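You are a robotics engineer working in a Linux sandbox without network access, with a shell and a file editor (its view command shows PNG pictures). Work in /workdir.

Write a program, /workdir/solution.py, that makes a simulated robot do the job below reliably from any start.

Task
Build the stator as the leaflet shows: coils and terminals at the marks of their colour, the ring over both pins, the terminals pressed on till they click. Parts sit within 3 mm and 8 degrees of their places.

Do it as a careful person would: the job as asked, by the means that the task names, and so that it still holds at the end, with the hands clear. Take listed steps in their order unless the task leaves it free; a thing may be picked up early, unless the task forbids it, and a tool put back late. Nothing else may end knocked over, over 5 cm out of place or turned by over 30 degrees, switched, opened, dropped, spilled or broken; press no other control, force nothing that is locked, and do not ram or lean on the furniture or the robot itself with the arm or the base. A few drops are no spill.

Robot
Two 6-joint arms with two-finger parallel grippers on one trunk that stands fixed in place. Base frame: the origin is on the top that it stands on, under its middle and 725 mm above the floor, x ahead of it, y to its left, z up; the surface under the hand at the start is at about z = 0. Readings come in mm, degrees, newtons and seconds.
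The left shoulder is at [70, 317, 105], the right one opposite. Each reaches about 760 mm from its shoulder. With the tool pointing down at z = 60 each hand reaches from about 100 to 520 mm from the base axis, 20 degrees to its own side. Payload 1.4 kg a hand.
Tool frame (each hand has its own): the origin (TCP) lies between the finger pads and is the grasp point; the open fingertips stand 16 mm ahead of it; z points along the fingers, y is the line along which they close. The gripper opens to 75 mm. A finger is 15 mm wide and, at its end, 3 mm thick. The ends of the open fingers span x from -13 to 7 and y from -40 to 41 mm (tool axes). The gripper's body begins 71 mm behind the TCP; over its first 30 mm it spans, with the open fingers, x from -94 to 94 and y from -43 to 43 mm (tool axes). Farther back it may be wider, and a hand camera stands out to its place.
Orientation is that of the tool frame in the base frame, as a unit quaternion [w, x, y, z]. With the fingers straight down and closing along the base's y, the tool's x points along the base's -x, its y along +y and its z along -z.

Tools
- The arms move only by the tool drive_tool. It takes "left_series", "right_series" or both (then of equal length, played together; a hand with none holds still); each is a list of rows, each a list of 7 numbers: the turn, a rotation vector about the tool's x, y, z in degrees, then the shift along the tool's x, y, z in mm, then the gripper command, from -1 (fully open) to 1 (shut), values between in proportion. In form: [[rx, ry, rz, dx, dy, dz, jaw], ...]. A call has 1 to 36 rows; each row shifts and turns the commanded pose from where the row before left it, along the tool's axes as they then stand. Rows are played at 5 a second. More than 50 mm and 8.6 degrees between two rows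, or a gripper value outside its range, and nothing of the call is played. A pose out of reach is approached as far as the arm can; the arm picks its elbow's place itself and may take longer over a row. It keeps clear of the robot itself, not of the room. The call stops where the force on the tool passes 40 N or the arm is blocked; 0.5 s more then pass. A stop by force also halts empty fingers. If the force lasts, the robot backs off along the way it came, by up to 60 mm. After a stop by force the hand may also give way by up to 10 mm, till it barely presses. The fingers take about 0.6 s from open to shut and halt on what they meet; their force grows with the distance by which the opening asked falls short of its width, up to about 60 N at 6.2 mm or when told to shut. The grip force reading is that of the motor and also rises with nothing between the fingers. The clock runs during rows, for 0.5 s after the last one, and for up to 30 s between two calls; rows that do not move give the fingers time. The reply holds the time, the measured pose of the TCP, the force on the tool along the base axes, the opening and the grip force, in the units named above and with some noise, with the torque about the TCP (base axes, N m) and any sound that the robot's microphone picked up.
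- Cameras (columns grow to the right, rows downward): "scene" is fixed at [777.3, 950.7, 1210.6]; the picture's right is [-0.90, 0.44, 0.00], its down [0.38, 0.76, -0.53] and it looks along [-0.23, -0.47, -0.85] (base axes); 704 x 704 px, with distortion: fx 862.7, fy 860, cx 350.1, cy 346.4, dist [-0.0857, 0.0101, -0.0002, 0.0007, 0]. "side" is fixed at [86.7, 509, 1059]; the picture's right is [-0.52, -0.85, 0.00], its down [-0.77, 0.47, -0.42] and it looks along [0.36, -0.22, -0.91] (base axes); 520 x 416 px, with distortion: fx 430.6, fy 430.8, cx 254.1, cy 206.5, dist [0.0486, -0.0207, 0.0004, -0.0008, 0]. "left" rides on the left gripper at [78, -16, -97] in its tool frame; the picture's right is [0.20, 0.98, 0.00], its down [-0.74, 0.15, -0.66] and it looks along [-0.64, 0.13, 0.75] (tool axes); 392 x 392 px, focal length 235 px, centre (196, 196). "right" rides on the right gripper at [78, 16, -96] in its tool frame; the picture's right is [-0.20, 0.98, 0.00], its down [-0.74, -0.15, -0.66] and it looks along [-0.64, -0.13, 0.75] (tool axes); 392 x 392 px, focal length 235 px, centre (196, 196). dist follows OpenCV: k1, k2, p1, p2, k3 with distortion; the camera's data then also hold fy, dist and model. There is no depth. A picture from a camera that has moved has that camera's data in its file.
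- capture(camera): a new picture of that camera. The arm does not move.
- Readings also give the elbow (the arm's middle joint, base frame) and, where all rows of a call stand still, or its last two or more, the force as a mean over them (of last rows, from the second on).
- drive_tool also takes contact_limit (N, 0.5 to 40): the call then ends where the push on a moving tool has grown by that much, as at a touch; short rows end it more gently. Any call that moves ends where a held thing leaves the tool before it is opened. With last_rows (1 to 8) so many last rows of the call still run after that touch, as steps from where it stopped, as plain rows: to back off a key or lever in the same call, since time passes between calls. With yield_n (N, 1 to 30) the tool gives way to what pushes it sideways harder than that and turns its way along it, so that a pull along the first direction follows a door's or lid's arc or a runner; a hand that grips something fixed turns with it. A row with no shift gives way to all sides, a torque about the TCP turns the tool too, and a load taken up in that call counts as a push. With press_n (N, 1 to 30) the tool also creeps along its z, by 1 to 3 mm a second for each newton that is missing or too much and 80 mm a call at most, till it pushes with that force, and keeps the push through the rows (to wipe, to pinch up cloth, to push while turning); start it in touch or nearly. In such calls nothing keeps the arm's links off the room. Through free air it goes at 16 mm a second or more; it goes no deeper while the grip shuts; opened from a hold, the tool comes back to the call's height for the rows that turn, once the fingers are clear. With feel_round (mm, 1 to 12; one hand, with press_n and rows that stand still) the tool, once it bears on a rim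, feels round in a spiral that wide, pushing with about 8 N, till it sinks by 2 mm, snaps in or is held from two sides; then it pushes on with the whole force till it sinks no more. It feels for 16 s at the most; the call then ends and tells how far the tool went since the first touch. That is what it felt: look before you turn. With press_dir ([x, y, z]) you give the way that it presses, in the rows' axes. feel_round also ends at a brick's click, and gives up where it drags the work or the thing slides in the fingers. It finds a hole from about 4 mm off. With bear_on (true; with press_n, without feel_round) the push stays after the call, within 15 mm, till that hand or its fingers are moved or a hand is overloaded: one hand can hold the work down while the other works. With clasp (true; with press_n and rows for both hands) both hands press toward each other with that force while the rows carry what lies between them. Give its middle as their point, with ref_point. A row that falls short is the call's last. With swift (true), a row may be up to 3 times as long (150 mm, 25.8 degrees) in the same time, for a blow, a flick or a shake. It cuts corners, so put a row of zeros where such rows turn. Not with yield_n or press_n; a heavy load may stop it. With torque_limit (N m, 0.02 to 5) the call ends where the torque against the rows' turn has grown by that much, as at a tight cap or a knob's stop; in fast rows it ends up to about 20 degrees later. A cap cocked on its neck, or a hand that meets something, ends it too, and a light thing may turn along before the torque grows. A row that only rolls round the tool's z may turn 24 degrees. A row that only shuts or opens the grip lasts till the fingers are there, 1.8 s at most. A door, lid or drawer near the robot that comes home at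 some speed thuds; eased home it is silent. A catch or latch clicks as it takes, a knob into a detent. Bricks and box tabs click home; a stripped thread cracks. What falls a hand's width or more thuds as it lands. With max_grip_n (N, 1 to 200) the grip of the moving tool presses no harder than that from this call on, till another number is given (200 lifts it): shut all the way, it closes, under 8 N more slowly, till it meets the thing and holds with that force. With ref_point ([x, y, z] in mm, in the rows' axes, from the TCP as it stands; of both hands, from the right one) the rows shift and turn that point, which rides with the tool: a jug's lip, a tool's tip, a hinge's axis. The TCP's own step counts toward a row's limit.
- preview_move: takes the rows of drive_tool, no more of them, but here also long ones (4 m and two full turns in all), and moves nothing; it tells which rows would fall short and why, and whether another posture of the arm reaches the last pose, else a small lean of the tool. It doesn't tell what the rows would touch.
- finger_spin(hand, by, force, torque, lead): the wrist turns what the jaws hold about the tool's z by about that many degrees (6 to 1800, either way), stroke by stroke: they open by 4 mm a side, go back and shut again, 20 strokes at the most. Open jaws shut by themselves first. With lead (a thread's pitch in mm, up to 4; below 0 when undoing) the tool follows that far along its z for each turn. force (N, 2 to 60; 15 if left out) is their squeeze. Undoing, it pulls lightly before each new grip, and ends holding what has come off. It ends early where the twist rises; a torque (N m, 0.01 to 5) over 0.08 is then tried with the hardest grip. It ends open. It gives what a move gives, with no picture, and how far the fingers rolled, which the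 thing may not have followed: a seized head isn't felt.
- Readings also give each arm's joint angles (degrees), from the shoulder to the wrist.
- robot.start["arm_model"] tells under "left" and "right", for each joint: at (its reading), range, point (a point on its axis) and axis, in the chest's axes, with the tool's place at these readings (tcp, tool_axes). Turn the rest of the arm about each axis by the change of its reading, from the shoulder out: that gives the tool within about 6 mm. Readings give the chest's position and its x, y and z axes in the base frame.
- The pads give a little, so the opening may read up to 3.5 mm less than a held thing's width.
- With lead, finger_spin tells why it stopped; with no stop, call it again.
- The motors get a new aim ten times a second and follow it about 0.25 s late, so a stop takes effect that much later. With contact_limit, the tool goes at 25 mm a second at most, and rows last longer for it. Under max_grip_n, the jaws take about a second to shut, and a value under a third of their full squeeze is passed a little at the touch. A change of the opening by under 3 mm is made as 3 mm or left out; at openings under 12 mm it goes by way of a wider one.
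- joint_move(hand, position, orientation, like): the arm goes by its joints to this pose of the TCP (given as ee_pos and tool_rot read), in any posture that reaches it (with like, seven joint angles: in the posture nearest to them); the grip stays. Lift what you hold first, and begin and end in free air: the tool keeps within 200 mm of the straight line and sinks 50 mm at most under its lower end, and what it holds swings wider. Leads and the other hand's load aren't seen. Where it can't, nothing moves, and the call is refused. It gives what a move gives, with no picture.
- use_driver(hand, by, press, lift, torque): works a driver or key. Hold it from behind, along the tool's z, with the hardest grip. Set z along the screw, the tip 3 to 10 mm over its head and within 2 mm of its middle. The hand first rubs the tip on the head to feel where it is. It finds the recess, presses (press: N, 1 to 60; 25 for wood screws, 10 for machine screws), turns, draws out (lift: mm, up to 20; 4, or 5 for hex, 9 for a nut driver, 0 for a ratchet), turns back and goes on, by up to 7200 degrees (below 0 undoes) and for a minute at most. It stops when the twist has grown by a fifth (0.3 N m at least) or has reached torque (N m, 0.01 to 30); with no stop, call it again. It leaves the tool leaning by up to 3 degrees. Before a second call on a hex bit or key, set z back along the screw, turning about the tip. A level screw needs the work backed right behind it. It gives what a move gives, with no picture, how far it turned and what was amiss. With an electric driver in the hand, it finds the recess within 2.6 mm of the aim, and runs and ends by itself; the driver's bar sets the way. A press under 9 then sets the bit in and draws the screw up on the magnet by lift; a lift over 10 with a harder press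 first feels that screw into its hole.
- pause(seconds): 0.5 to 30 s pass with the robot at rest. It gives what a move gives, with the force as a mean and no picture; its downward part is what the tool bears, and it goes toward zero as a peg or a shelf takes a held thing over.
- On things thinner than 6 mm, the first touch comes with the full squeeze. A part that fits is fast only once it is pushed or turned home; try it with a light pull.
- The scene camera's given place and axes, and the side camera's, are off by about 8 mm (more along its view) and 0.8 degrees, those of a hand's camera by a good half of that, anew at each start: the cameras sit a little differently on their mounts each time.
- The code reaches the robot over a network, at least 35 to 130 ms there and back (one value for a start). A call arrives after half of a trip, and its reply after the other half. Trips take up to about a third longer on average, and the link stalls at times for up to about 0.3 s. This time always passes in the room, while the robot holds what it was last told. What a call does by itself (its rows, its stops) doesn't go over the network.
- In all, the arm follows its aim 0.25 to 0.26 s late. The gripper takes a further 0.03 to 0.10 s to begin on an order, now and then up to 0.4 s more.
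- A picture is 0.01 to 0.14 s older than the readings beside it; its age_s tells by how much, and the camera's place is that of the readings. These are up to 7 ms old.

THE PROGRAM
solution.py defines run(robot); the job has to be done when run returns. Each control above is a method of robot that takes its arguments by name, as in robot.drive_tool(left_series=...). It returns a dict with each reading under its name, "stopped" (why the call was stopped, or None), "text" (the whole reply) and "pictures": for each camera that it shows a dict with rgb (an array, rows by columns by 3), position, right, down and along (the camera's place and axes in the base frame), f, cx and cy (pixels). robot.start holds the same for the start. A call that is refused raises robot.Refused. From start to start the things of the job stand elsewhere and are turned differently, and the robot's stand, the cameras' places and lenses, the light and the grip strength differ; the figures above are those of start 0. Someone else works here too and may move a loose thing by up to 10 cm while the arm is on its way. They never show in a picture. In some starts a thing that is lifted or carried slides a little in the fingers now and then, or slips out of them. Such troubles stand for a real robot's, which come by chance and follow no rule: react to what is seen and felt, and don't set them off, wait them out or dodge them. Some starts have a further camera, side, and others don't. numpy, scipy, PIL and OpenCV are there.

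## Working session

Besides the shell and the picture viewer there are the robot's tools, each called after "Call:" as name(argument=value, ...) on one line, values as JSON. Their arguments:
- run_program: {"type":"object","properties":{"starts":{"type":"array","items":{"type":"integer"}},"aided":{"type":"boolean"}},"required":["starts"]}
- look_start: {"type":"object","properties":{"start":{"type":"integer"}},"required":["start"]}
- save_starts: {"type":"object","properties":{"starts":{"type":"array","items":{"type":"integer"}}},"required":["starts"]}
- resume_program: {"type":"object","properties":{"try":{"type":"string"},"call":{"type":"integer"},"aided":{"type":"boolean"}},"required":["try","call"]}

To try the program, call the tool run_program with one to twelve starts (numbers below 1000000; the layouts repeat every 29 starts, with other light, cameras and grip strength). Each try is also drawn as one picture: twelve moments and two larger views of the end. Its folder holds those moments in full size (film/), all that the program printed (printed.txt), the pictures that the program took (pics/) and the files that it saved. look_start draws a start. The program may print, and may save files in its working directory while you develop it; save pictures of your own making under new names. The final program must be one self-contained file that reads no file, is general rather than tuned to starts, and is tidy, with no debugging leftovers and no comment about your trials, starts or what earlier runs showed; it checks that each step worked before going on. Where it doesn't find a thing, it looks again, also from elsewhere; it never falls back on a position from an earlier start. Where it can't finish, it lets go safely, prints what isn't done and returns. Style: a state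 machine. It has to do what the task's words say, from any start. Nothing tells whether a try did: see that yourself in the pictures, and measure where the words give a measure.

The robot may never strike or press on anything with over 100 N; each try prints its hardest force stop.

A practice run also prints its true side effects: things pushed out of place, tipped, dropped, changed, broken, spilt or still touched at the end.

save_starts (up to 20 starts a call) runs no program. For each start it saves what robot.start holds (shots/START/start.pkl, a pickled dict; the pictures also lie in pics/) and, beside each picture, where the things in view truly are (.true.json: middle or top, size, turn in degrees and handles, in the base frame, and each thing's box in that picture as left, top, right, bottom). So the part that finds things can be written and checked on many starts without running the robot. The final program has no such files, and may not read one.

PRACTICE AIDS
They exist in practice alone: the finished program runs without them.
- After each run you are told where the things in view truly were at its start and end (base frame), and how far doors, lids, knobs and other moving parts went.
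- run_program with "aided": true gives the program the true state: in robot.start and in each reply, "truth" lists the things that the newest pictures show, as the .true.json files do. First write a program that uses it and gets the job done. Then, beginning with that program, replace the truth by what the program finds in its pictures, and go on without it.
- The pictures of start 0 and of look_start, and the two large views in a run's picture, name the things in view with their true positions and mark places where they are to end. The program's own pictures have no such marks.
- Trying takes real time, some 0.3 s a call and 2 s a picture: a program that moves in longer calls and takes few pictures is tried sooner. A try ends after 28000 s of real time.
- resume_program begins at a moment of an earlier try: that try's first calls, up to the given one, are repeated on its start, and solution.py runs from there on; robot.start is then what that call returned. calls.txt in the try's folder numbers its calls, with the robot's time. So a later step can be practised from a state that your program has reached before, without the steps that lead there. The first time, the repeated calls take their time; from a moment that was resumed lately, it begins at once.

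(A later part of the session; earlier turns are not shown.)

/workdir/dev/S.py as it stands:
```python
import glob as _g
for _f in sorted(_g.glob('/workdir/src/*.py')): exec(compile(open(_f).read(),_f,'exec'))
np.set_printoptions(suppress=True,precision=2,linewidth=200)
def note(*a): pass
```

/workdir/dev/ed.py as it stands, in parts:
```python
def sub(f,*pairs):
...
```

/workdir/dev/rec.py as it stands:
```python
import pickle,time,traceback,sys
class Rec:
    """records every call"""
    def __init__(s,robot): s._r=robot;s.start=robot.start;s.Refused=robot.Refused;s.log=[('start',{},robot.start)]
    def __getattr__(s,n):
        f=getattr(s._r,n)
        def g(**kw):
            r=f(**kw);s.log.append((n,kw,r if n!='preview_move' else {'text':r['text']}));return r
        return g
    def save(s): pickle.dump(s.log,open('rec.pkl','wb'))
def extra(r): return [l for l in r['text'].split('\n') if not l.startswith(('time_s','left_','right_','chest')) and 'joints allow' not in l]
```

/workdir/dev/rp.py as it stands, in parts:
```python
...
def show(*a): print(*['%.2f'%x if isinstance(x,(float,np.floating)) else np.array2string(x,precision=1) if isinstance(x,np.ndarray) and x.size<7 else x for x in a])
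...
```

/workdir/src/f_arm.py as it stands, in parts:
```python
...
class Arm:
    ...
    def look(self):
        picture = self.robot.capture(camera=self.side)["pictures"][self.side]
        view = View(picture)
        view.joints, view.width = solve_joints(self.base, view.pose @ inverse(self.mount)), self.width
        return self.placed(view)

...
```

```bash
cd /workdir; cat src/j_worker.py
```

```text
# ---------------------------------------------------------------------------------------------- moving and looking

WRISTS = np.array([turn(-lean * Y) @ turn(tilt * X) @ turn(roll * Z) @ FLIP for lean in range(-30, 61, 15)
                   for tilt in range(-40, 41, 20) for roll in range(-105, 106, 30)])
SIGHT = np.array([0, -0.28, 0.96])

# How far a part may lie from where it is thought to be in the fingers: shifts and turns in the tool's axes.
HOLD_SPREADS = {"coil": (2, 0.7, 2, 1.5, 6, 1.5), "terminal": (2, 0.7, 0.4, 0.7, 1.5, 0.7), "ring": (4, 2, 3, 3, 6, 4)}


class Trouble(Exception):
    """A step didn't work."""


class Worker:
    """An arm at the bench: it travels, looks, and takes and lets go of parts."""

    def __init__(self, arm, world):
        self.arm, self.world = arm, world
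        self.held = None
        self.in_hand, self.hold_quality = np.eye(4), 0.0
        self.chance = np.random.default_rng(0)

    @property
    def load(self):
        return None if self.held is None else apply(self.in_hand, self.held.shape.edges[::12, 0])

    def drive(self, path, **options):
        """Plays a path and minds the held part. Returns why it stopped early, or None."""
        stopped = self.arm.drive(path, **options)
        note("STOPPED", stopped[:110], self.arm.read("ft_force")) if stopped else None
        if self.held and (self.arm.width < 8 or "left the tool" in (stopped or "")):
            part, self.held = self.held, None
            part.pose = self.arm.pose @ self.in_hand
            self.world.lose(part)
            raise Trouble(f"the {part} has slipped out")
        return stopped

    def travel(self, goal):
        """Goes to a posture by a clear way."""
        arm, obstacles = self.arm, Obstacles(self.world, self.held)
        if not slack(goal) > -1:
            raise Trouble("a pose is out of reach")
        arm.anchor()
        for leeway, count in ((1, 0), (1, 56), (4, 56), (8, 112)):
            swerves = self.chance.normal(0, [25, 6, 6, 10, 10, 25], (count, 6))
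            path = plan_path(arm, obstacles, goal, arm.span, self.load, leeway, swerves)
            stopped = self.drive(path + [goal]) if path else BARRED
            if not stopped:
                return
            if stopped != BARRED:
                raise Trouble("the arm was stopped on its way")
        arm.bar(goal)
        raise Trouble("there is no clear way")

    def within_reach(self, pose):
        """The hand's pose, leaned about the foot of what it holds as little as keeps the joints off their stops."""
        points = apply(pose, front_points(self.arm.span, self.load) if self.held is None else self.load)
        foot, axis = np.r_[points.mean(0)[:2], points[:, 2].min()], polar(1, bearing(pose[:3, 3] - self.arm.base) + 90)
        poses = np.array([shift(foot) @ turn(lean * axis) @ shift(-foot) @ pose
                          for lean in sorted(range(-15, 16), key=abs)])
        return poses[np.minimum(slack(self.arm.joints_for(poses)), 1.5).argmax()]

    def travel_to(self, pose):
        self.travel(self.arm.joints_for(self.within_reach(pose)))

    def look(self):
        view = self.arm.look()
        if self.held:
            self.held.pose = view.hand @ self.in_hand
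        return view

    def viewpoints(self, point, distance):
        """The clear postures in which the camera sees a point from that far, and for each the side that it is on."""
        arm, obstacles = self.arm, Obstacles(self.world, self.held)
        hands = shift(point) @ turn(bearing(point - arm.base) * Z) @ WRISTS @ shift(-apply(arm.eye, distance * SIGHT))
        joints, towards = arm.joints_for(hands), (hands @ arm.eye)[:, :3, 3] - point
        high = flying_height(arm, joints, arm.span, self.load) > CRUISE
        keep = high & (slack(joints) > 3) & (towards[:, 2] > 0.3 * distance)
        if keep.any():
            sight_line = apply(arm.eye, np.linspace(20, distance - 70, 12)[:, None] * SIGHT)
            keep[keep] = ((travel_depths(arm, obstacles, joints[keep], arm.span, self.load).max(-1) < 0)
                          & (obstacles.depth(hands[keep], sight_line, 2) < 0))
        return joints[keep], towards[keep] / distance

    def look_at(self, point, distance, side=Z):
        """Takes a picture of a point, or of the nearest that can be, from about that far and from about that side."""
        if not self.held:
            self.arm.open_to(70)
        options, handy = [], self.arm.base * [1, 1, 0] + polar(320, bearing(point - self.arm.base), point[2])
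        for target in np.linspace(point, handy, 7):
            for factor in (0.75, 1, 1.25, 1.55, 1.9) * (not options):
                for joints, towards in zip(*self.viewpoints(target, factor * distance)):
                    askew = (8 if side is Z else 25) * (1 - towards @ side)
                    cost = norm(joints - self.arm.aim) / 80 + askew + 4 * abs(np.log(factor))
                    options.append((joints, cost + self.chance.uniform(0, 0.6)))
        if not options:
            raise Trouble("the camera can't get there")
        self.travel(min(options, key=lambda option: option[1])[0])
        return self.look()

    def some_side(self, attempt):
        """The side from which to look: from above, but every other time aslant, since a face may glare or be hidden."""
        return polar(0.5, self.chance.uniform(0, 360), 0.87) if attempt % 2 else Z

    def see_housing(self, view, sigma=(8, 8, 8, 2, 2, 2), reaches=(5, 3, 2, 1.5)):
        """The housing's pose by a view, or None."""
        view = view.among([(part.shape, part.pose) for part in self.world.parts])
        guess = self.world.housing
        for search in (False, True):
            if search:
                pose = find_housing(view, guess[:2, 3] - 170, guess[:2, 3] + 170)[1]
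                guess = pose @ turn(180 * Z) if pose[:3, 0] @ guess[:3, 0] < 0 else pose
                sigma, reaches = (15, 15, 15, 4, 4, 4), (7, 5, 3, 2, 1.5)
            pose, share, length = fit_pose([(view, housing_shape())], guess, sigma, reaches)
            if share > 0.3 and length > 150 and colour_agreement(view, housing_shape(), pose) > 0.4:
                return pose
        return None

    def see_ring(self, view, ring, housing):
        """The pose of the ring on the housing by a view; it has some play on its pins."""
        view = view.among([(part.shape, part.pose) for part in self.world.parts if part.kind == "terminal"])
        place = housing @ shift(COIL_TOP * Z)
        found = refined(view, replace(ring, pose=place), (1, 1, 1, 0.5, 0.5, 1), (3, 2, 1.5))
        other = seek_ring(view, place)
        note("ring", found.quality, other.quality, difference(other.pose, place))
        if other.sure and other.quality > 1.3 * found.quality and norm(other.place[:2] - place[:2, 3]) > 2.5:
            ring.pose, ring.placed, ring.detail = self.world.housing @ inverse(housing) @ other.pose, False, 0.0
            raise Trouble("the ring has left its place")
        return found.pose if found.sure else place

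    def learn(self, view, housing):
        """Takes a sighting of the housing into the arm's calibration."""
        self.arm.sightings.append((view.joints, inverse(view.pose) @ housing))
        self.world.housing = self.arm.calibrate(self.world.housing)
        self.arm.placed(view)

    def line(self, pose, mm=12, shake=False, **options):
        """Moves the hand straight to a pose. Returns why it stopped early, or None."""
        arm, pose = self.arm, self.within_reach(pose)
        start = arm.hand_pose(arm.aim)
        count = int(norm(pose[:3, 3] - start[:3, 3]) / mm) + 1
        path = list(arm.joints_for(np.array([between(start, pose, (row + 1) / count) for row in range(count)])))
        if not slack(np.array(path)).min() > -2:
            raise Trouble("a pose is out of reach")
        return self.drive(path[:-1] + shaken(path[-1]) if shake else path, **options)

    def lift(self, height, **options):
        """Moves the hand straight up or down, as far as the arm allows."""
        arm = self.arm
        steps = np.linspace(0, height, int(abs(height) / 8) + 2)[1:]
        path = arm.joints_for(np.array([raised(arm.hand_pose(arm.aim), step) for step in steps]))
        self.drive(list(itertools.takewhile(lambda joints: slack(joints) > -1, path)) or [arm.aim], **options)

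    def settle(self, pose, tolerance=0.9):
        """Brings the hand to a pose in free air, as closely as the joints' friction allows."""
        arm, pose = self.arm, self.within_reach(pose)
        for _ in range(3):
            if self.line(pose, shake=True):
                raise Trouble("the hand was stopped")
            arm.aim, arm.adrift = arm.aim + 0.8 * (arm.joints - arm.aim), True
            note("  settle", difference(arm.pose, pose))
            if norm(difference(arm.pose, pose)[:3] * [1, 1, 0.5]) < tolerance:
                break

    def lower(self, pose):
        """Lowers the hand to a pose, and makes up for what it falls short."""
        aim = pose
        for _ in range(3):
            stopped = self.line(aim, 6, contact_limit=10)
            gap = difference(pose, self.arm.pose)[:3]
            note("  lower", -gap, self.arm.read("ft_force"))
            if stopped and gap[2] < -4.5:
                raise Trouble("something is under the fingers")
            if stopped or norm(gap * [0.6, 0.6, 1]) < 1.1:
                break
            aim = shift(gap) @ aim

    def inspect(self, view, part):
        self.world.observe(view, part)
        if part not in self.world.parts:
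            raise Trouble(f"the {part} isn't where it was")

    def look_closely(self, part):
        self.inspect(self.look_at(part.place, 125 + 1.5 * part.shape.radius, self.some_side(part.failures)), part)

    def hover(self, part, goals, direct=True):
        """Brings the open hand over a part until the plan for it stands. Returns the move, or None if there is none."""
        arm, kind, move = self.arm, part.kind, None
        for attempt in range(6):
            move = plan_move(self.world, arm, part, goals, direct, favourite=move and move.grasp)
            if move is None:
                return None
            gap = difference(raised(move.hand, HOVER), arm.hand_pose(arm.aim))
            note("take", part, part.place, part.pose[2, :3], bearing(part.pose[:3, 0]), part.quality, part.evidence, "grasp", grasps_of(part.kind).index(move.grasp), move.goal, move.cost, gap)
            if attempt and norm(gap[:3]) < 12 and norm(gap[3:]) < 14:
                return move
            arm.open_to(move.grasp.width + SPARE + 16)
            self.travel_to(raised(move.hand, HOVER))
            self.inspect(self.look(), part)
            if part.kind != kind:
                break
        raise Trouble(f"the {part} can't be made out")

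    def take(self, part, move):
        """Grips a part from the hover and lifts it."""
        arm, grasp = self.arm, move.grasp
        arm.open_to(move.opening)
        self.settle(raised(move.hand, 18), 2.5)
        self.lower(move.hand)
        arm.grip(0)
        note("shut", arm.width, arm.read("grasp_force"), arm.read("ft_force"))
        if not -4.5 < arm.width - grasp.width < 2.5:
            self.let_go(move.opening)
            raise Trouble(f"the {part} isn't gripped")
        gap = apply(inverse(arm.pose), move.hand[:3, 3]) * [1, 0, 1]
        self.held, self.in_hand, self.hold_quality = part, shift(gap) @ inverse(grasp.pose), 0.0
        self.lift(HOVER + 8)
        self.check_hold(self.look())
        note("in hand", difference(self.in_hand, inverse(grasp.pose)))

    def check_hold(self, view):
        """Measures how the held part lies in the hand; it may have slid, or swung about the fingertips."""
        part, own = self.held, view.moved(inverse(view.hand))

        def fitted(pose, spread=1.0, reaches=(6, 4, 2.5, 1.5)):
            return refined(own, replace(part, pose=pose), spread * np.array(HOLD_SPREADS[part.kind]), reaches, 10)

        def outline(pose):
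            return own.project(apply(pose, part.shape.corners))

        found = max(fitted(self.in_hand, reaches=(3, 2, 1.5)), fitted(self.in_hand), key=lambda fit: fit.quality)
        turned = right_way_round(own, found, found)
        if turned.pose[:3, 2] @ found.pose[:3, 2] < 0:
            self.in_hand, part.evidence, found = turned.pose, turned.evidence, fitted(turned.pose)
            note("FLIPPED", part.evidence)
        slides = [turn(angle * Y) for angle in (15, -15, 32, -32)] + [shift(5 * way) for way in (Z, X, -X)]
        slides += [turn(angle * Z) for angle in (4, -4, 8, -8) if part.kind == "ring"]
        for slide in slides:
            other = fitted(shift(10 * Z) @ slide @ shift(-10 * Z) @ self.in_hand, 1.5)
            moved = norm(outline(other.pose) - outline(self.in_hand), axis=1).mean() > 2.5
            if moved and other.quality > max(1.3 * found.quality + 10, 0.55 * self.hold_quality):
                found = other
        note("hold", found.quality, difference(found.pose, self.in_hand), self.arm.width)
        if found.quality:
            self.in_hand, self.hold_quality = found.pose, max(self.hold_quality, found.quality)
        part.pose = view.hand @ self.in_hand

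    def correct_range(self, rise):
        """Shifts the held part along the camera's line of sight, when a touch tells that it is higher than thought."""
        ray = self.in_hand[:3, 3] - self.arm.eye[:3, 3]
        self.in_hand = shift(ray * np.clip(rise, -6, 6) / (self.arm.pose[2, :3] @ ray)) @ self.in_hand

    def touch_down(self, pose, beyond):
        """Lowers the hand until it touches, at about that pose. A stop well above it may be the joints' friction."""
        for limit in (5, 8, 12):
            stopped = self.line(raised(pose, -beyond), 3, contact_limit=limit)
            note("  down", bool(stopped), difference(self.arm.pose, pose))
            if not stopped or self.arm.pose[2, 3] < pose[2, 3] + 3:
                break

    def drag(self, part):
        """Rakes a part away from where it can't be gripped. Returns whether there was a way to."""
        arm = self.arm
        for attempt in range(2):
            plan = plan_drag(self.world, arm, part)
            if plan is None:
                return False
            arm.open_to(0)
            hand, stroke = plan
            note("drag", part, part.place, stroke, hand[:3, 3], arm.joints_for(hand))
            self.travel_to(raised(hand, HOVER))
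            if not attempt:
                self.inspect(self.look(), part)
        self.settle(raised(hand, 22), 2.5)
        self.lower(hand)
        count = int(norm(stroke) / 30) + 1
        for _ in range(count):
            step = stroke / count + (hand - arm.pose)[2, 3] * Z
            if self.line(shift(step) @ arm.hand_pose(arm.aim), 5, contact_limit=20):
                break
            note("  raked", difference(arm.pose, hand), arm.read("ft_force"))
        self.line(shift(-4 * stroke / norm(stroke) + 4 * Z) @ arm.hand_pose(arm.aim))
        self.lift(HOVER)
        part.pose, part.detail = shift(stroke) @ part.pose, 0.0
        self.world.observe(self.look_at(part.place - stroke / 4, 170 + part.shape.radius), part)
        return True

    def push_down(self, point, force):
        """Presses on a point with the nearly shut fingertips."""
        arm, obstacles = self.arm, Obstacles(self.world)
        hands = shift(point) @ spin(2, np.arange(0, 360, 15.0)) @ FLIP @ shift([-0.6, 0, -16])
        joints = np.nan_to_num(arm.joints_for(hands))
        depths = np.maximum(arm_depth(arm, obstacles, joints, 7, 1), self_depth(arm, joints) + 10).clip(-10)
        hand = hands[(depths + norm(joints - arm.aim, axis=1) / 50 + 100 * (slack(joints) < 4)).argmin()]
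        arm.open_to(7)
        self.travel_to(raised(hand, 30))
        self.settle(raised(hand, 12))
        self.touch_down(hand, -1)
        self.press(force, 12)
        note("pushed", difference(arm.pose, hand), arm.clicks)
        self.lift(HOVER + 8)

    def carry(self, pose, **options):
        """Moves the held part straight to a pose."""
        return self.line(pose @ inverse(self.in_hand), **options)

    def press(self, force, rows, **options):
        """Presses straight down for that many rows, and eases off. Returns why it stopped early, or None."""
        arm = self.arm
        down = (-arm.pose[2, :3]).tolist()
        stopped = self.drive([arm.aim] * rows, press_n=force, press_dir=down, **options)
        note("  bearing", arm.pose[2, 3], arm.read("ft_force"))
        if force > 5:
            self.drive([arm.aim] * 10, press_n=1, press_dir=down)
            note("  eased", arm.pose[2, 3], arm.read("ft_force"))
        return stopped

    def let_go(self, width):
        """Opens the fingers and lifts them clear."""
        arm = self.arm
        if self.held:
            self.held.pose, self.held = arm.pose @ self.in_hand, None
        arm.grip(width)
        note("  opened", arm.pose[2, 3], arm.read("ft_force"))
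        self.lift(HOVER)
        note("  lifted", arm.pose[2, 3])
```

```bash
cd /workdir; cat src/k_job.py
```

```text
# ---------------------------------------------------------------------------------------------- the job

# The leaflet's order: kind, colour and number of the parts.
STEPS = [("coil", RED, 4), ("coil", YELLOW, 4), ("coil", BLUE, 4), ("ring", RED, 1),
         ("terminal", YELLOW, 1), ("terminal", RED, 1), ("terminal", BLUE, 1)]

# How much effort may pass without one more part in place: a fetch or a trouble counts 1, a search 4.
PATIENCE = 90


class Job:
    """The state machine. Each state is a method that returns the next one, and a failed one leads to recover."""

    def __init__(self, robot):
        self.robot = robot
        self.world = World()
        self.arms = [Arm(robot, side) for side in ("left", "right")]
        self.arm = self.idle = self.worker = None
        self.cameras, self.views = {}, []
        self.places = {}
        self.part = self.move = None
        self.promise = np.ones(self.world.cells.shape[:2])
        self.most_placed = self.effort = self.searches = self.pushes = 0
        self.calibrated = self.coils_checked = False
        self.state = self.fold_arms

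    def run(self):
        """Goes from state to state until there is none."""
        while self.state:
            note("STATE", self.state.__name__)
            try:
                self.state = self.state()
            except Exception as trouble:
                note("TRACE", __import__("traceback").format_exc()) if not isinstance(trouble, Trouble) else None
                print(f"Trouble in {self.state.__name__}: {trouble}")
                self.state = self.after_trouble()

    def after_trouble(self):
        """The state that follows a failed one."""
        if self.state in (self.give_up, self.park):
            return self.park if self.state == self.give_up else None
        self.effort += 1 if self.calibrated else 12
        if self.effort > PATIENCE + 4:
            return self.give_up
        return self.recover if self.calibrated else self.fold_arms

    # ------------------------------------------------------------------ getting to know the bench

    def fold_arms(self):
        for arm in self.arms:
            arm.drive([np.array([arm.aim[0], *FOLDS[0], 0, arm.aim[5]])])
        return self.find_bench

    def fixed_view(self, name, pose=None, bodies=()):
        return View(self.robot.capture(camera=name)["pictures"][name], pose, bodies)

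    def find_bench(self):
        """Finds the housing roughly, and gives the work to the nearer arm."""
        world = self.world
        views = {name: self.fixed_view(name) for name in ("scene", "side") if name in self.robot.start["pictures"]}
        found = {name: find_housing(view) for name, view in views.items()}
        score, world.housing = max(found.values(), key=lambda item: item[0])
        for swing, arm in itertools.product((0, -40, 40, -80), self.arms):
            if score < 4:
                arm.drive([np.array([swing * np.sign(arm.base[1]), *FOLDS[0], 0, 0])] * 2)
                score, world.housing = max((score, world.housing), find_housing(arm.look()), key=lambda item: item[0])
        note("housing", score, [item[0] for item in found.values()], world.housing[:3, 3])
        self.cameras = {name: (views[name], pose if norm(pose[:3, 3] - world.housing[:3, 3]) < 60 else None)
                        for name, (_, pose) in found.items()}
        self.arm, self.idle = sorted(self.arms, key=lambda arm: norm(arm.base - world.housing[:3, 3]))
        world.stand, world.idle_arm = self.arm.base, idle_blocks(self.idle)
        self.worker, self.views, self.arm.sightings = Worker(self.arm, world), [], []
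        return self.overview

    def overview(self):
        """Looks at the housing from high up, and finds the leaflet beyond it."""
        world, worker, arm = self.world, self.worker, self.arm
        middle, outward = world.housing[:3, 3], bearing(world.housing[:3, 3] - arm.base)
        for point, distance in ((middle, 320), *((middle + polar(150, outward + side, 60), 420) for side in (40, -40))):
            with suppress(Trouble):
                self.views.append(worker.look_at(point, distance))
                housing = worker.see_housing(self.views[-1])
                if housing is not None:
                    worker.learn(self.views[-1], housing)
        if not arm.sightings:
            raise Trouble("the housing isn't found")
        for view, housing in self.cameras.values():
            if housing is not None:
                view.pose = shift(world.housing[:3, 3] - housing[:3, 3]) @ view.pose
        fixed = [view for view, housing in self.cameras.values() if housing is not None]
        world.leaflet = find_leaflet([arm.placed(view) for view in self.views] + fixed, world.housing)
        note("leaflet", world.leaflet[:3, 3], bearing(world.leaflet[:3, 0]))
        return self.swing_aside

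    def swing_aside(self):
        """Swings the idle arm away from the work, as far as wall and leaflet leave it room."""
        world, idle = self.world, self.idle
        world.idle_arm = []
        line = np.linspace(idle.aim, [50 * np.sign(idle.base[1]), *FOLDS[0], 0, 0], 20)
        depths = travel_depths(idle, Obstacles(world), line[1:], idle.span, None).max(-1)
        idle.drive([line[np.argmax(np.r_[depths, 1] > 0)]])
        world.idle_arm = idle_blocks(idle)
        return self.calibrate

    def calibrate(self):
        """Looks at the housing in many postures, to learn where the readings lead, and where fingers and pins are."""
        world, worker, arm = self.world, self.worker, self.arm
        views, pins = [], np.zeros(2)
        distances, widths = (240, 240, 200, 200, 170, 170, 170, 200, 170), (20, 55, 32, 10, 70)
        for distance, width in zip(distances, itertools.cycle(widths)):
            arm.open_to(width)
            joints, sides = worker.viewpoints(apply(world.housing, RIM * Z), distance)
            joints = joints[sides[:, 2] > 0.6]
            if not len(joints):
                continue
            known = np.array([sighting[0] for sighting in arm.sightings] + [arm.aim])
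            novelty = norm((joints[:, None] - known) * [1, 1, 1, 1, 1.5, 0.7], axis=-1).min(1)
            with suppress(Trouble):
                worker.travel(joints[(novelty - norm(joints - arm.aim, axis=1) / 8).argmax()])
            views.append(worker.look())
            housing = worker.see_housing(views[-1])
            if housing is not None:
                shots = [(views[-1].among([(housing_shape(), housing)]), pins_shape())]
                pins += [fit_pose(shots, housing @ turn(yaw * Z), [0.3] * 6, (2,))[1] for yaw in (0, 180)]
                worker.learn(views[-1], housing)
        if pins[1] > pins[0]:
            world.housing = world.housing @ turn(180 * Z)
            arm.sightings = [(joints, seen @ turn(180 * Z)) for joints, seen in arm.sightings]
        arm.calibrate_fingers(views)
        note("calibrated", len(arm.sightings), pins, arm.errors, difference(arm.eye, arm.mount), world.housing[:3, 3])
        for view in self.views + views:
            world.observe(arm.placed(view))
        self.views, self.calibrated = [], True
        return self.survey

    def wanting(self, kind, colour, placed=False):
        """How many parts of a sort aren't yet known, or aren't yet placed."""
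        needed = next((step[2] for step in STEPS if step[:2] == (kind, colour)), 0)
        return needed - sum((part.kind, part.colour) == (kind, colour) and (part.placed if placed else part.known)
                            for part in self.world.parts)

    def wanted(self):
        """The loose parts for which there is still a place; any other is a false or stale sighting."""
        return [part for part in self.world.parts if not part.placed and self.wanting(part.kind, part.colour, True) > 0]

    def all_known(self):
        return all(self.wanting(kind, colour) <= 0 for kind, colour, _ in STEPS)

    def near(self, place, radius):
        return np.exp(-(norm(self.world.cells[..., :2] - place[:2], axis=-1) / radius) ** 2)

    def hints(self):
        """For each cell of the bench, how likely a missing part is: near where one was lost, or at a coloured speck."""
        world = self.world
        hints = 0.02 * self.near(world.housing[:3, 3], 500)
        for name, (first, _) in self.cameras.items():
            view = self.fixed_view(name, first.pose, world.bodies() + [(labels_shape(), world.housing)])
            tints = view.likeness[..., :3].sum(-1) * view.uncovered()
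            specks = tints * (cv2.dilate(cv2.blur(tints, (41, 41)), np.ones((41, 41))) < 0.4)
            specks, green = (sample(image, view.project(world.cells + 15 * Z)) for image in
                             (cv2.GaussianBlur(specks, (0, 0), 3), cv2.blur(view.likeness[..., TABLE], (5, 5))))
            hints += specks * cv2.erode(cv2.dilate(np.uint8(green > 0.6), np.ones((25, 25))), np.ones((27, 27)))
        hints = hints * self.promise + sum(0.1 * self.near(place, 110) for place in world.lost)
        reachable = ramp(norm(world.cells - self.arm.base, axis=-1), 950, 600)
        return hints * reachable * ramp(norm(world.cells - world.housing[:3, 3], axis=-1), 800, 500)

    def survey(self):
        """Looks wherever the top hasn't been seen well lately, until all parts are known."""
        world = self.world
        hints, fresh = self.hints(), 1
        for _ in range(14):
            if self.all_known():
                break
            doubts = sum(0.2 * self.near(part.place, 30) for part in world.parts if not part.known)
            merit = cv2.GaussianBlur((hints + doubts) * fresh * ramp(world.detail, 0.9, 0.6), (0, 0), 7)
            point = world.cells.reshape(-1, 3)[merit.argmax()]
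            fresh *= 1 - 0.9 * self.near(point, 110)
            self.promise *= 1 - 0.5 * self.near(point, 110)
            with suppress(Trouble):
                world.observe(self.worker.look_at(point, 230, self.worker.some_side(self.searches // 2)))
            note("survey", point, len(world.parts), sum(part.sure for part in world.parts))
        if self.all_known():
            world.parts = [part for part in world.parts if part.known]
        world.lost = []
        return self.choose

    def search(self):
        """Starts the survey anew, because a part isn't where it was."""
        self.world.parts = [part for part in self.world.parts if part.sure or part.failures < 2]
        self.world.detail[:] = 0
        self.effort, self.searches = self.effort + 4, self.searches + 1
        return self.survey

    # ------------------------------------------------------------------ fetching

    def free_places(self, kind, colour):
        """Where a part of this sort may go, as poses in the housing's frame."""
        if kind == "coil":
            taken = [self.slot_of(place) for part, place in self.places.items() if part.placed and part.kind == "coil"]
            slots = [slot for slot in range(12) if slot_colour(slot) == colour and slot not in taken]
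            return np.array([slot_pose(slot) for slot in slots])
        ring = shift(COIL_TOP * Z)
        return ring[None] if kind == "ring" else ring @ post_pose(colour) @ spin(2, np.arange(0, 360, 15.0))

    @staticmethod
    def slot_of(place):
        return round(bearing(place[:3, 3]) / 30) % 12

    def release_poses(self, part):
        """A coil is let go a little above its place, since the fingers have no room lower down."""
        return raised(self.world.housing, 4 * (part.kind == "coil")) @ self.free_places(part.kind, part.colour)

    def choose(self):
        """Picks the next part in the leaflet's order, the handiest of its sort."""
        world = self.world
        placed = [part for part in world.parts if part.placed]
        world.parts = placed + self.wanted()
        if len(placed) > self.most_placed:
            self.most_placed, self.effort, self.searches = len(placed), 0, 0
        if self.effort > PATIENCE:
            return self.give_up
        if self.all_known():
            world.lost = []
        for kind, colour, _ in STEPS:
            if kind != "coil" and not self.coils_checked:
                return self.check_coils
            if self.wanting(kind, colour, placed=True) > 0:
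                parts = [part for part in world.loose(kind, colour) if part.sure or part.failures < 2]
                if not parts or world.lost:
                    return self.search
                moves = [plan_move(world, self.arm, part, self.release_poses(part), detours=False) for part in parts]
                costs = [(move.cost if move else 20) + 10 * part.failures + 50 * (not part.sure)
                         for move, part in zip(moves, parts)]
                self.part = parts[np.argmin(costs)]
                return self.fetch
        return self.check_all

    def fetch(self):
        """Brings the hand over the chosen part, unless a near look shows it to be at its place already."""
        worker, part = self.worker, self.part
        self.move, self.effort = None, self.effort + 1
        if part.detail < 1 or not part.sure:
            sort = str(part)
            worker.look_closely(part)
            if str(part) != sort:
                return self.choose
        for place in self.free_places(part.kind, part.colour):
            if part not in self.places and self.is_over(part, self.world.housing @ place):
                self.places[part], self.pushes = place, 0
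                return self.check_seat
        self.move = worker.hover(part, self.release_poses(part))
        return self.pick_up if self.move else self.make_room

    def make_room(self):
        """Rakes a part that can't be gripped to a handier place, or takes a neighbour out of the way."""
        worker, stuck = self.worker, self.part
        loose = [part for part in self.wanted() if part.sure and part is not stuck]
        neighbours = sorted((part for part in loose if part.gap_to(stuck) < 35), key=stuck.gap_to)
        if (stuck.failures % 2 == 0 or not neighbours) and worker.drag(stuck):
            return self.choose
        for self.part in neighbours:
            self.move = worker.hover(self.part, self.release_poses(self.part), direct=False)
            if self.move:
                return self.pick_up
            if worker.drag(self.part):
                return self.choose
        self.part = stuck
        raise Trouble(f"there is no way to take the {stuck}")

    def pick_up(self):
        """Takes the part, to fit it or to set it down elsewhere."""
        part = self.part
        self.worker.take(part, self.move)
        if self.move.goal is None:
            return self.set_down
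        self.places[part] = self.free_places(part.kind, part.colour)[self.move.goal]
        self.pushes = 0
        return {"coil": self.insert_coil, "ring": self.lay_ring, "terminal": self.fit_terminal}[part.kind]

    def set_down(self):
        """Sets the held part down on the bench, to take it again with a better grasp."""
        worker, arm, part, move = self.worker, self.arm, self.part, self.move
        worker.travel_to(raised(move.pose, HOVER) @ inverse(worker.in_hand))
        worker.check_hold(worker.look())
        worker.carry(raised(move.pose, 9), contact_limit=12)
        worker.touch_down(move.pose @ inverse(worker.in_hand), 5)
        worker.let_go(move.grasp.width + SPARE)
        part.failed_grasps = part.failed_grasps[-1:]
        arm.grip(move.grasp.width + SPARE + 16)
        worker.inspect(worker.look(), part)
        return self.choose

    # ------------------------------------------------------------------ fitting

    def aim(self):
        """Measures the held part and the housing in one picture. Returns the part's place as this posture has it."""
        worker = self.worker
        view = worker.look()
        worker.check_hold(view)
        housing = worker.see_housing(view, (4, 4, 4, 1, 1, 1))
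        if housing is None:
            raise Trouble("the housing can't be made out")
        note("housing", difference(housing, self.world.housing))
        place = housing @ self.places[self.part]
        if self.part.kind == "terminal":
            ring = next(part for part in self.world.parts if part.kind == "ring")
            place = worker.see_ring(view, ring, housing) @ shift(-COIL_TOP * Z) @ self.places[self.part]
            place = place @ turn(bearing((inverse(place) @ self.part.pose)[:3, 0]) * Z)
        hand = raised(place, 5) @ inverse(worker.in_hand)
        if angle_between(hand[:3, 2], -Z) > 24 or not slack(self.arm.joints_for(hand)) > 0:
            raise Trouble(f"the {self.part} has turned in the fingers")
        return place

    def bring_over(self, height):
        """Carries the held part to that height over its place. Returns the place."""
        worker = self.worker
        worker.travel_to(raised(self.world.housing @ self.places[self.part], height) @ inverse(worker.in_hand))
        return self.aim()

    def line_up(self, place, height):
        """Holds the part just over its place, as exactly as picture and joints allow. Returns the place."""
        self.worker.settle(raised(place, height + 1) @ inverse(self.worker.in_hand), 2)
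        place = self.aim()
        if norm(self.offset(place)[:2]) > 0.9 or norm(self.offset(place)[3:]) * self.part.shape.radius > 50:
            self.worker.settle(raised(place, height) @ inverse(self.worker.in_hand))
        note("lined up", self.offset(place))
        return place

    def offset(self, place):
        """How far the held part lies from a place by the readings, in that place's axes."""
        return difference(inverse(place) @ self.arm.pose @ self.worker.in_hand, np.eye(4))

    def touch(self, place, down, enough):
        """Lowers the held part to the height down, leaning on it if it stops over enough. Returns its height."""
        self.worker.carry(raised(place, down), mm=4, contact_limit=8)
        note("in", self.offset(place))
        if self.offset(place)[2] > enough:
            self.worker.press(5, 6)
            note("leant", self.offset(place))
        return self.offset(place)[2]

    def slide_in(self, place, clear, down, enough):
        """Lowers the held part from the height clear to down; if it stops over enough, it feels for the way in."""
        for attempt in range(4):
            place = self.line_up(place, clear)
            if self.touch(place, down, enough) > enough:
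                self.worker.press(8, 2, feel_round=3 + attempt)
                note("felt", self.offset(place))
            if self.offset(place)[2] < enough:
                return
            self.worker.lift(clear + 4 - self.offset(place)[2])
        raise Trouble(f"the {self.part} doesn't go in")

    def insert_coil(self):
        """Lowers the coil between its neighbours a little farther out, where the gap is wider, then into its slot."""
        worker, slot = self.worker, self.slot_of(self.places[self.part])
        place = self.bring_over(72)
        if any(part.placed and abs(wrap(30 * (self.slot_of(other) - slot))) == 30
               for part, other in self.places.items()):
            worker.settle(place @ shift([4, 0, 56]) @ inverse(worker.in_hand), 1.3)
            if worker.carry(place @ shift([4, 0, 42]), mm=4, contact_limit=10) and self.offset(place)[2] > 47:
                raise Trouble(f"the {self.part} meets its neighbour")
        self.slide_in(place, 34, 4, 16)
        worker.let_go(self.move.grasp.width + 5)
        return self.check_seat

    def lay_ring(self):
        """Lowers the ring over both pins."""
        self.slide_in(self.bring_over(34), 18, -3, 6)
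        self.worker.let_go(self.move.grasp.width + 8)
        return self.check_seat

    def fit_terminal(self):
        """Lowers the terminal onto its post and presses till it clicks. One that stops high has met the post's top."""
        worker, arm = self.worker, self.arm
        clicks, place = arm.clicks, self.bring_over(36)
        for attempt in range(5):
            place = self.line_up(place, 16)
            height, stopped = self.touch(place, -1, 4), None
            if attempt and height > 4 and arm.clicks == clicks:
                worker.press(8, 2, feel_round=2 + attempt)
                note("felt", self.offset(place))
            for force in (15, 25, 30):
                if arm.clicks == clicks and self.offset(place)[2] < (8 if force == 15 else 4):
                    stopped = worker.press(force, 8)
                    note("pressed", self.offset(place), arm.clicks - clicks)
            self.part.clicked = arm.clicks > clicks
            if self.part.clicked or stopped and abs(height) < 2 and norm(self.offset(place)[:2]) < 3:
                worker.let_go(self.move.grasp.width + 8)
                return self.check_seat
            if not attempt and height > 4:
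                worker.correct_range(SOCKET_DEPTH - height)
            worker.lift(20 - self.offset(place)[2])
        raise Trouble(f"the {self.part} doesn't go on")

    # ------------------------------------------------------------------ checking

    def measure(self, views, part):
        """The part as views show it at or over its place, or None. It takes two sides to tell its height well."""
        place, views = self.world.housing @ self.places[part], [view.among(self.world.bodies(part)) for view in views]
        sigma = (2, 2, 5, 2, 2, 2) if part.kind == "ring" else (0.5, 0.5, 5, 2, 2, 2)
        lifts = (0, 4, 9, 16, 24, 30) if part.kind == "coil" else (0, 4, 9, 14)
        fits = [refined(view, replace(part, pose=raised(place, lift)), sigma, (3, 2, 1.5), 15) for view in views
                for lift in lifts]
        fits += [seek_ring(view, place) for view in views if part.kind == "ring"]
        best = max(fits, key=lambda fit: fit.quality, default=None)
        if best and len(views) > 1:
            best.pose = fit_pose([(view, part.shape) for view in views], best.pose, (2, 2, 8, 2, 2, 2),
                                 (4, 3, 2, 1.5))[0]
        note("MEASURE", part, best and difference(inverse(place) @ best.pose, np.eye(4)), [round(fit.quality) for fit in fits])
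        return best if best and best.quality else None

    def housing_views(self, *views):
        """The views that show the housing, placed by it."""
        found = [(view, self.worker.see_housing(view, (4, 4, 4, 1, 1, 1))) for view in views]
        return [view.moved(self.world.housing @ inverse(housing)) for view, housing in found if housing is not None]

    def side_views(self):
        """Two views of the housing, from its left and from its right."""
        middle = apply(self.world.housing, COIL_TOP * Z)
        sides = [polar(0.57, bearing(middle - self.arm.base) + angle, 0.82) for angle in (-90, 90)]
        return self.housing_views(*(self.worker.look_at(middle, 180, side) for side in sides))

    @staticmethod
    def is_over(part, place, height=None):
        """Whether a part stands in line with a place, and below that height or else one that a push makes up for."""
        offset = difference(inverse(place) @ part.pose, np.eye(4))
        upright = angle_between(part.pose[:3, 2], place[:3, 2]) < 7 and (part.kind == "terminal" or abs(offset[5]) < 6)
        return upright and norm(offset[:2]) < 2.5 and offset[2] < (height or (26 if part.kind == "coil" else 10))

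    def check_seat(self):
        """Looks whether the part that was let go sits in its place, from two sides if it doesn't seem so."""
        part = self.part
        place = self.world.housing @ self.places[part]
        part.pose, part.placed, part.detail = place, False, 0.0
        found = self.measure(self.housing_views(self.worker.look()), part)
        if not (part.clicked or found and self.is_over(found, place, 3)):
            found = self.measure(self.side_views(), part)
        seated = found and self.is_over(found, place, 3 + self.pushes)
        if part.clicked or seated and (part.kind != "terminal" or self.pushes > 1):
            part.placed = part.sure = True
            return self.choose
        if found is None:
            self.world.lose(part)
            return self.search
        part.pose = found.pose
        if self.is_over(part, place) and self.pushes < 3:
            return self.push_home
        part.failures += 1
        return self.choose

    def push_home(self):
        """Presses on a part that stands in line with its place, but too high."""
        worker, part = self.worker, self.part
        self.pushes += 1
        clicks = self.arm.clicks
        point = {"coil": [1, 0, 25.5], "terminal": [0, 0, 14], "ring": polar(54, -75, RING_TOP - COIL_TOP)}[part.kind]
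        worker.push_down(apply(part.pose, point), 30 if part.kind == "terminal" else 12)
        part.clicked = part.clicked or self.arm.clicks > clicks
        return self.check_seat

    def check_parts(self, parts):
        """Measures placed parts once more. Returns the next state if one isn't home; no part is doubted thrice."""
        views = self.side_views()
        for part in parts:
            found = self.measure(views, part)
            if part.doubts < 2 and not (found and self.is_over(found, part.pose, 3)):
                self.part, self.pushes, part.doubts, part.clicked = part, 0, part.doubts + 1, False
                return self.check_seat
        return None

    def check_coils(self):
        state = self.check_parts([part for part in self.world.parts if part.placed])
        self.coils_checked = state is None
        return state or self.choose

    def check_all(self):
        state = self.check_parts([part for part in self.world.parts if part.placed and part.kind != "coil"])
        if state is None:
            print("The stator is built.")
        return state or self.park

    # ------------------------------------------------------------------ trouble and the end

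    def recover(self):
        """Lifts the hand clear, and sets aside what it holds."""
        worker, arm, part = self.worker, self.arm, self.part
        if part and not part.placed:
            part.detail, part.failures = 0.0, part.failures + 1
            part.failed_grasps += (self.move.grasp,) if self.move else ()
        if arm.pose[2, 3] < 150:
            worker.lift(45)
        lost = part in self.places and part not in self.world.parts
        if lost and norm(apply(inverse(self.world.housing), part.place)[:2]) < 80:
            self.world.parts.append(part)
            return self.check_seat
        if not worker.held:
            return self.choose
        worker.check_hold(worker.look())
        self.move = plan_rest(self.world, arm, part, replace(self.move.grasp, pose=inverse(worker.in_hand)))
        return self.set_down if self.move else self.give_up

    def give_up(self):
        """Says what isn't done, and sets down what the hand still holds."""
        missing = [(self.wanting(kind, colour, placed=True), Part(kind, colour, None)) for kind, colour, _ in STEPS]
        undone = [f"{count} x {part} not in place" for count, part in missing if count > 0]
        print("Not done:", "; ".join(undone) or "the last look doesn't show all parts to be home")
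        worker, arm = self.worker, self.arm
        if worker and worker.held:
            worker.lift(-3 - flying_height(arm, arm.aim, arm.span, worker.load), contact_limit=5)
            worker.let_go(arm.width + 10)
        return self.park

    def park(self):
        """Folds the arm, clear of the work."""
        if self.worker:
            self.worker.travel(np.array([self.arm.aim[0], *FOLDS[0], 0, 0]))
        return None


def run(robot):
    Job(robot).run()
```

```bash
cd /workdir; cat src/h_world.py; cat dev/wrap.py | head -80; cat dev/ed.py; cat dev/st.py
```

```text
# ---------------------------------------------------------------------------------------------- the bench

MAP_LOW, MAP_HIGH = np.array([-400, -1152]), np.array([1008, 1152])
GROUND_CELL, HEIGHT_CELL = 8, 2


class World:
    """What is known of the bench: housing, leaflet, parts, the idle arm, and where the top is bare."""

    def __init__(self):
        self.housing = self.leaflet = self.stand = None
        self.parts, self.lost = [], []
        self.idle_arm = []
        cells = grid(*(np.arange(low, high, GROUND_CELL) + GROUND_CELL / 2 for low, high in zip(MAP_LOW, MAP_HIGH)))
        self.cells = np.dstack([cells, np.zeros(cells.shape[:2])])
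        self.seen, self.green, self.blue, self.detail = np.zeros((4, *cells.shape[:2]), np.float32)

    def bodies(self, *but):
        fixed = [(housing_shape(), self.housing), (pins_shape(), self.housing), (leaflet_shape(6), self.leaflet)]
        parts = [(part.shape, part.pose) for part in self.parts if part not in but]
        return [body for body in fixed if body[1] is not None] + parts

    def wall(self):
        """The bench's back wall, with x into it. It stands square to the housing's plate, behind the leaflet."""
        behind = bearing(-(inverse(self.housing) @ self.leaflet)[:3, 0])
        return self.housing @ turn(90 * round(behind / 90) * Z) @ shift(450 * X)

    def loose(self, kind, colour=None):
        return [part for part in self.parts if part.kind == kind and not part.placed and colour in (None, part.colour)]

    def observe(self, view, focus=None):
        """Brings the loose parts and the map of the top up to date. The part in focus is judged afresh."""
        for part in [part for part in self.parts if not part.placed]:
            own, scale = view.among(self.bodies(part)), view.scale(part.place)
            shown = own.shows(apply(part.pose, part.shape.edges[::8, 0]), 4).mean()
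            if shown > 0.25 if part is focus else shown > 0.8 and scale > max(0.6, 0.8 * part.detail * part.sure):
                self.update(part, self.track(own, part, part is focus or scale > 1.2 * part.detail))
        if not any(part.kind == "ring" for part in self.parts):
            own = view.among(self.bodies(*self.loose("terminal")))
            self.add(own, identify_ring(own, self.spots(own)))
        tried = []
        while True:
            own = view.among(self.bodies())
            spots = [spot for spot in self.spots(own) if all(norm(spot[1] - pixel) > 6 for pixel in tried)]
            if not spots:
                break
            tried.append(spots[0][1])
            self.add(own, identify(own, *spots[0]))
        self.map_ground(own)
        self.parts = [part for part in self.parts if part.sure or at_cells(self.inland(), part.place) > 0]

    def spots(self, view):
        return colour_spots(view.among([(labels_shape(), self.housing)]))

    @staticmethod
    def track(view, part, afresh):
        """The part as a view shows it near its last pose, or None."""
        poses = [nudge(part.pose, np.array([0, 0, 0, 0, 0, yaw])) for yaw in (0, -8, 8)]
        found = [sighted(view, replace(part, pose=match(view, part.shape, poses, 12)[0][1]))]
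        if (afresh or not found[0].sure) and part.kind != "ring" and view.inside(view.project(part.place)):
            other = identify(view, part.colour, view.project(part.place))
            found += [other] if other and other.quality > 1.1 * found[0].quality else []
        return grounded(view, right_way_round(view, found[-1], part)) if found[-1].quality else None

    def update(self, part, found):
        """Takes over a new sighting of a part, or forgets the part if there is none."""
        if found:
            part.sure = found.sure or part.sure and found.kind == part.kind and norm(found.place - part.place) < 15
            part.kind, part.pose = found.kind, found.pose
            part.detail, part.quality, part.evidence = found.detail, found.quality, found.evidence
        else:
            self.lose(part)

    def lose(self, part):
        """Forgets a part; if it was surely there, also the doubtful sightings that might be taken for it."""
        self.parts = [other for other in self.parts if other is not part
                      and (other.sure or not part.sure or other.colour != part.colour)]
        self.lost += [part.place] if part.sure else []

    def add(self, view, found):
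        """Takes in the part that was found in a view, unless a better sighting stands in its place."""
        if found is None:
            return
        found = grounded(view, right_way_round(view, found))
        rivals = [part for part in self.parts if max(part.share_in(found), found.share_in(part)) > 0.15]
        if -12 < found.place[2] < 120 and all(not part.placed and part.quality < found.quality for part in rivals):
            self.parts = [part for part in self.parts if part not in rivals] + [found]
            if found.kind == "ring":
                self.forget_ground(found.place, found.shape.radius + 15)

    def map_ground(self, view):
        """Adds to each cell how green and how blue it looks; the nearer a view, the more it counts."""
        looks = sample(np.dstack([view.likeness[..., TABLE], view.likeness[..., BLUE], view.uncovered()]),
                       view.project(self.cells))
        offsets = self.cells - view.pose[:3, 3]
        detail = looks[..., 2] * view.focal[0] * np.sqrt(abs(offsets[..., 2]) / norm(offsets, axis=-1) ** 3)
        self.detail = np.maximum(self.detail, detail)
        self.seen += detail ** 3
        self.green += detail ** 3 * looks[..., 0]
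        self.blue += detail ** 3 * looks[..., 1]

    def forget_ground(self, place, radius):
        near = norm(self.cells[..., :2] - place[:2], axis=-1) < radius
        self.seen[near] = self.green[near] = self.blue[near] = 0

    def ground_heights(self):
        """Trays and plates count as low steps; a blue bin, and wide stretches not yet seen, as high ones."""
        def patches(mask):
            return cv2.morphologyEx(np.uint8(mask & (self.seen > 0.01)), cv2.MORPH_OPEN, np.ones((4, 4)), borderValue=0)

        clutter = patches(self.green < 0.3 * self.seen)
        tall = cv2.dilate(patches(self.blue > 0.5 * self.seen), np.ones((5, 5)))
        unseen = cv2.morphologyEx(np.uint8(self.seen <= 0.01), cv2.MORPH_OPEN, np.ones((15, 15)))
        return np.max([12 * clutter, 80 * tall, 60 * unseen], 0).astype(np.float32)

    def bare(self):
        return cv2.medianBlur(np.uint8((self.seen > 0.01) & (self.green > 0.5 * self.seen)), 3)

    def inland(self):
        """For each cell, how far it lies within the outline of what was seen of the top."""
        top, bare = np.zeros(self.seen.shape, np.uint8), cv2.findNonZero(self.bare())
        if bare is not None:
            cv2.fillConvexPoly(top, cv2.convexHull(bare), 1)
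        return GROUND_CELL * cv2.distanceTransform(top, cv2.DIST_L2, 5).clip(0, 100)


def at_cells(values, places):
    """What a map of the ground's cells holds at places."""
    columns, rows = (((places[..., k] - MAP_LOW[k]) // GROUND_CELL).astype(int).clip(0, size - 1)
                     for k, size in enumerate(values.shape[::-1]))
    return values[rows, columns]


def mast_depth(x, y, z):
    """How deep points lie in the robot's mast, which leans back from its foot and widens into a head."""
    return 24 + (z - 560).clip(0, 80) - np.sqrt((x + 0.35 * (z - 95).clip(0, 455)) ** 2 + y ** 2)


class Obstacles:
    """The heights of all that stands on the bench, and the robot's mast, grown sideways by three margins."""

    MARGINS = (0, 2, 8, 16)

    def __init__(self, world, *but):
        heights = cv2.resize(world.ground_heights(), None, None, *[GROUND_CELL / HEIGHT_CELL] * 2, cv2.INTER_NEAREST)
        blocks = [apply(pose, corners) for shape, pose in world.bodies(*but) if pose is not world.leaflet
                  for corners, _ in shape.blocks]
        blocks += [apply(world.housing, box(-100, 100, -100, 100, 0, 10)),
                   apply(world.housing, box(-82, 82, -82, 82, 0, FLOOR))]
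        blocks += [cylinder(53, 0, 47), cylinder(40, 0, 110), *world.idle_arm]
        if world.leaflet is None:
            ahead = shift(world.housing[:3, 3]) @ turn(bearing(world.housing[:3, 3] - world.stand) * Z)
            blocks += [apply(ahead, box(90, 600, -600, 600, 0, 280))]
        else:
            blocks += [apply(world.leaflet, box(-200, 10 - 0.58 * z, -218, 218, 0, z + 20)) for z in range(0, 270, 20)]
            blocks += [apply(world.wall(), box(0, 900, -1500, 1500, 0, 900))]
        for corners in sorted(map(np.array, blocks), key=lambda corners: corners[:, 2].max()):
            outline = cv2.convexHull(np.int32(16 * ((corners[:, :2] - MAP_LOW) / HEIGHT_CELL - 0.5)))
            x, y, columns, rows = cv2.boundingRect(outline // 16)
            window = heights[max(y, 0):max(y + rows + 1, 0), max(x, 0):max(x + columns + 1, 0)]
            if window.size:
                layer = cv2.fillConvexPoly(np.zeros_like(window), outline - [16 * max(x, 0), 16 * max(y, 0)],
                                           corners[:, 2].max(), shift=4)
                np.maximum(window, layer, out=window)
        self.maps = [cv2.dilate(heights, cv2.getStructuringElement(cv2.MORPH_ELLIPSE, (margin + 1,) * 2))
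                     for margin in self.MARGINS]

    def depth(self, poses, points, level):
        """For each pose, how deep its points dip into the heights at worst; below zero they are clear."""
        world = np.float32(poses[..., :3, :3]) @ np.float32(points.T) + np.float32(poses[..., :3, 3:])
        columns, rows = (((world[..., k, :] - MAP_LOW[k]) / HEIGHT_CELL).astype(int).clip(0, size - 1)
                         for k, size in enumerate(self.maps[level].shape[::-1]))
        x, y, z = np.moveaxis(world, -2, 0)
        return np.maximum((self.maps[level][rows, columns] - z).max(-1),
                          mast_depth(x, y, z).max(-1) + self.MARGINS[level])
import sys;sys.path.insert(0,'/workdir/dev')
from harness import *
def run(robot): go(robot)
def sub(f,*pairs):
    import glob
    p=glob.glob('/workdir/src/'+f+'_*.py')[0];s=open(p).read()
    for a,b in zip(pairs[::2],pairs[1::2]):
        if isinstance(a,tuple):
            i=s.index(a[0]);j=s.index(a[1],i) if a[1] else len(s);s=s[:i]+b+s[j:]
        else:
            assert s.count(a)==1,(f,s.count(a),a);s=s.replace(a,b)
    open(p,'w').write(s)
"""st.py RUN : short account of each start"""
import sys,glob,re
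for d in sorted(glob.glob(f'/workdir/runs/{sys.argv[1]}*')) if len(sys.argv)==2 else [x for a in sys.argv[1:] for x in glob.glob(f'/workdir/runs/{a}*')]:
    try: T=open(d+'/log.txt').read()
    except OSError: continue
    L=T.splitlines();c=lambda k:sum(k in l for l in L)
    print('==',d.split('/')[-1],L[-1][:70],'| fetch',c('STATE fetch'),'set_down',c('STATE set_down'),'drag',c('raked'),'felt',c('] felt'),'surveys',c('] survey'),'push',c('STATE push_home'),'barred',c('barred'))
    for l in L:
        if re.search(r'PRINT|Error|passed its limit|blocked|out of reach',l): print('  ',l[:150].replace('PRINT ','').replace('STOPPED ',''))
```

```bash
cd /workdir; python3 - <<'E'
import sys; sys.path.insert(0,'dev')
from ed import sub
sub('f', '''    def look(self):
        picture =''', '''    def look(self):
        """Takes a picture once the hand has stopped swinging, which the motors' readings don't show."""
        self.reply = self.robot.pause(seconds=0.5)
        picture =''')
E
cat dev/harness.py | head -90; cat dev/build.py; cat dev/autowrap.py | head -30
```

```text
"""dev wrapper: records calls, logs to file, pickles the job"""
import sys,time,pickle,traceback,builtins,os,glob
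import S
from S import *
from rec import Rec,extra
def snapshot(job,name):
    keep=[(o,o.robot) for o in [job]+job.arms];views=(getattr(job,'views',None),)
    for o,_ in keep: o.robot=None
    job.views=[];cams=job.cameras;job.cameras={k:(copy.copy(v),h) for k,(v,h) in cams.items()}
    for v,_ in job.cameras.values(): v.__dict__.pop('likeness',None);v.rgb=None
    pickle.dump(job,open(name,'wb'))
    for o,r in keep: o.robot=r
    job.views=views[0];job.cameras=cams
def _shape_reduce(s): return (tuple,())
def go(robot,body=None,resume=None):
    r=Rec(robot);f=open('log.txt','w');t0=time.time();base=resume[1] if resume else 0
    def pr(*a):
        tt=next((x[2]['time_s'] for x in r.log[::-1] if 'time_s' in x[2]),0)
        if a[0]=='STATE':
            if a[1] in('choose','fetch','set_down','insert_coil','lay_ring','fit_terminal'): snapshot(job,'snap_%d_%s.pkl'%(base+len(r.log)-1,a[1]))
            if a[1]=='choose': return
        builtins.print('[%d %.0fs p%d]'%(base+len(r.log)-1,tt,sum(x[0]=='capture' for x in r.log)),*['%.2f'%x if isinstance(x,(float,np.floating)) else np.array2string(x,precision=1) if isinstance(x,np.ndarray) and x.size<7 else x for x in a],file=f,flush=True)
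    S.note=pr;S.print=lambda *a:pr('PRINT',*a);state=None
    if resume:
        job=pickle.load(open(glob.glob('/workdir/runs/%s*/snap_%d_%s.pkl'%resume)[0],'rb'))
        for o in [job]+job.arms: o.robot=r
        state=getattr(job,resume[2])
    else: job=S.Job(r)
    job.state=state or job.state
    try: body(job,pr) if body else job.run()
    except BaseException: pr(traceback.format_exc())
    finally:
        pr('end real %.0f cpu %.0f'%(time.time()-t0,time.process_time()));r.save();snapshot(job,'snap_end.pkl')
import glob,sys,re
def text(): return '\n\n'.join(open(f).read().rstrip()+'\n' for f in sorted(glob.glob('/workdir/src/*.py')))
def final():
    t=''.join(l for l in text().splitlines(True) if not l.lstrip().startswith('note('))
    return t
if __name__=='__main__': open('/workdir/solution.py','w').write(final())
"""wraps long lines inside brackets; the AST must not change"""
import ast,glob,io,tokenize,sys
W=120
def breaks(src):
    toks=[t for t in tokenize.generate_tokens(io.StringIO(src).readline)]
    out={};stack=[];prev=None
    for t in toks:
        if t.type in(tokenize.NL,tokenize.COMMENT): continue
        if stack and prev and prev.end[0]==t.start[0] and t.start[1]>prev.end[1]:
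            pr=None
            if t.string=='for': pr=0
            elif t.string=='if': pr=0.6
            elif t.string in('and','or'): pr=0.5
            elif prev.string==',' and not stack[-1][1]: pr=1
            elif t.string=='else': pr=1.2
            elif t.string in('+','-','|','&') and t.type==tokenize.OP and prev.string!=',' and (prev.type!=tokenize.OP or prev.string in ')]') and prev.string not in('else','in','if','return'): pr=1.8
            elif t.string in('@','*','<','>') and prev.string!=',': pr=2.8
            if pr is not None: out.setdefault(t.start[0],[]).append((t.start[1],stack[-1][0],len(stack),pr))
        if t.string=='for' and stack: stack[-1][1]=True
        if t.string=='in' and stack: stack[-1][1]=False
        if t.type==tokenize.OP and t.string in '([{': stack.append([t.end[1],False])
        if t.type==tokenize.OP and t.string in ')]}': stack.pop()
        prev=t
    return out
for f in sorted(glob.glob('/workdir/src/*.py')):
    src=open(f).read();ref=ast.dump(ast.parse(src));skip=set()
    while True:
        lines=src.split('\n');b=breaks(src)
        todo=[i for i,l in enumerate(lines) if len(l)>W and not l.lstrip().startswith('note(') and l not in skip]
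        if not todo: break
```

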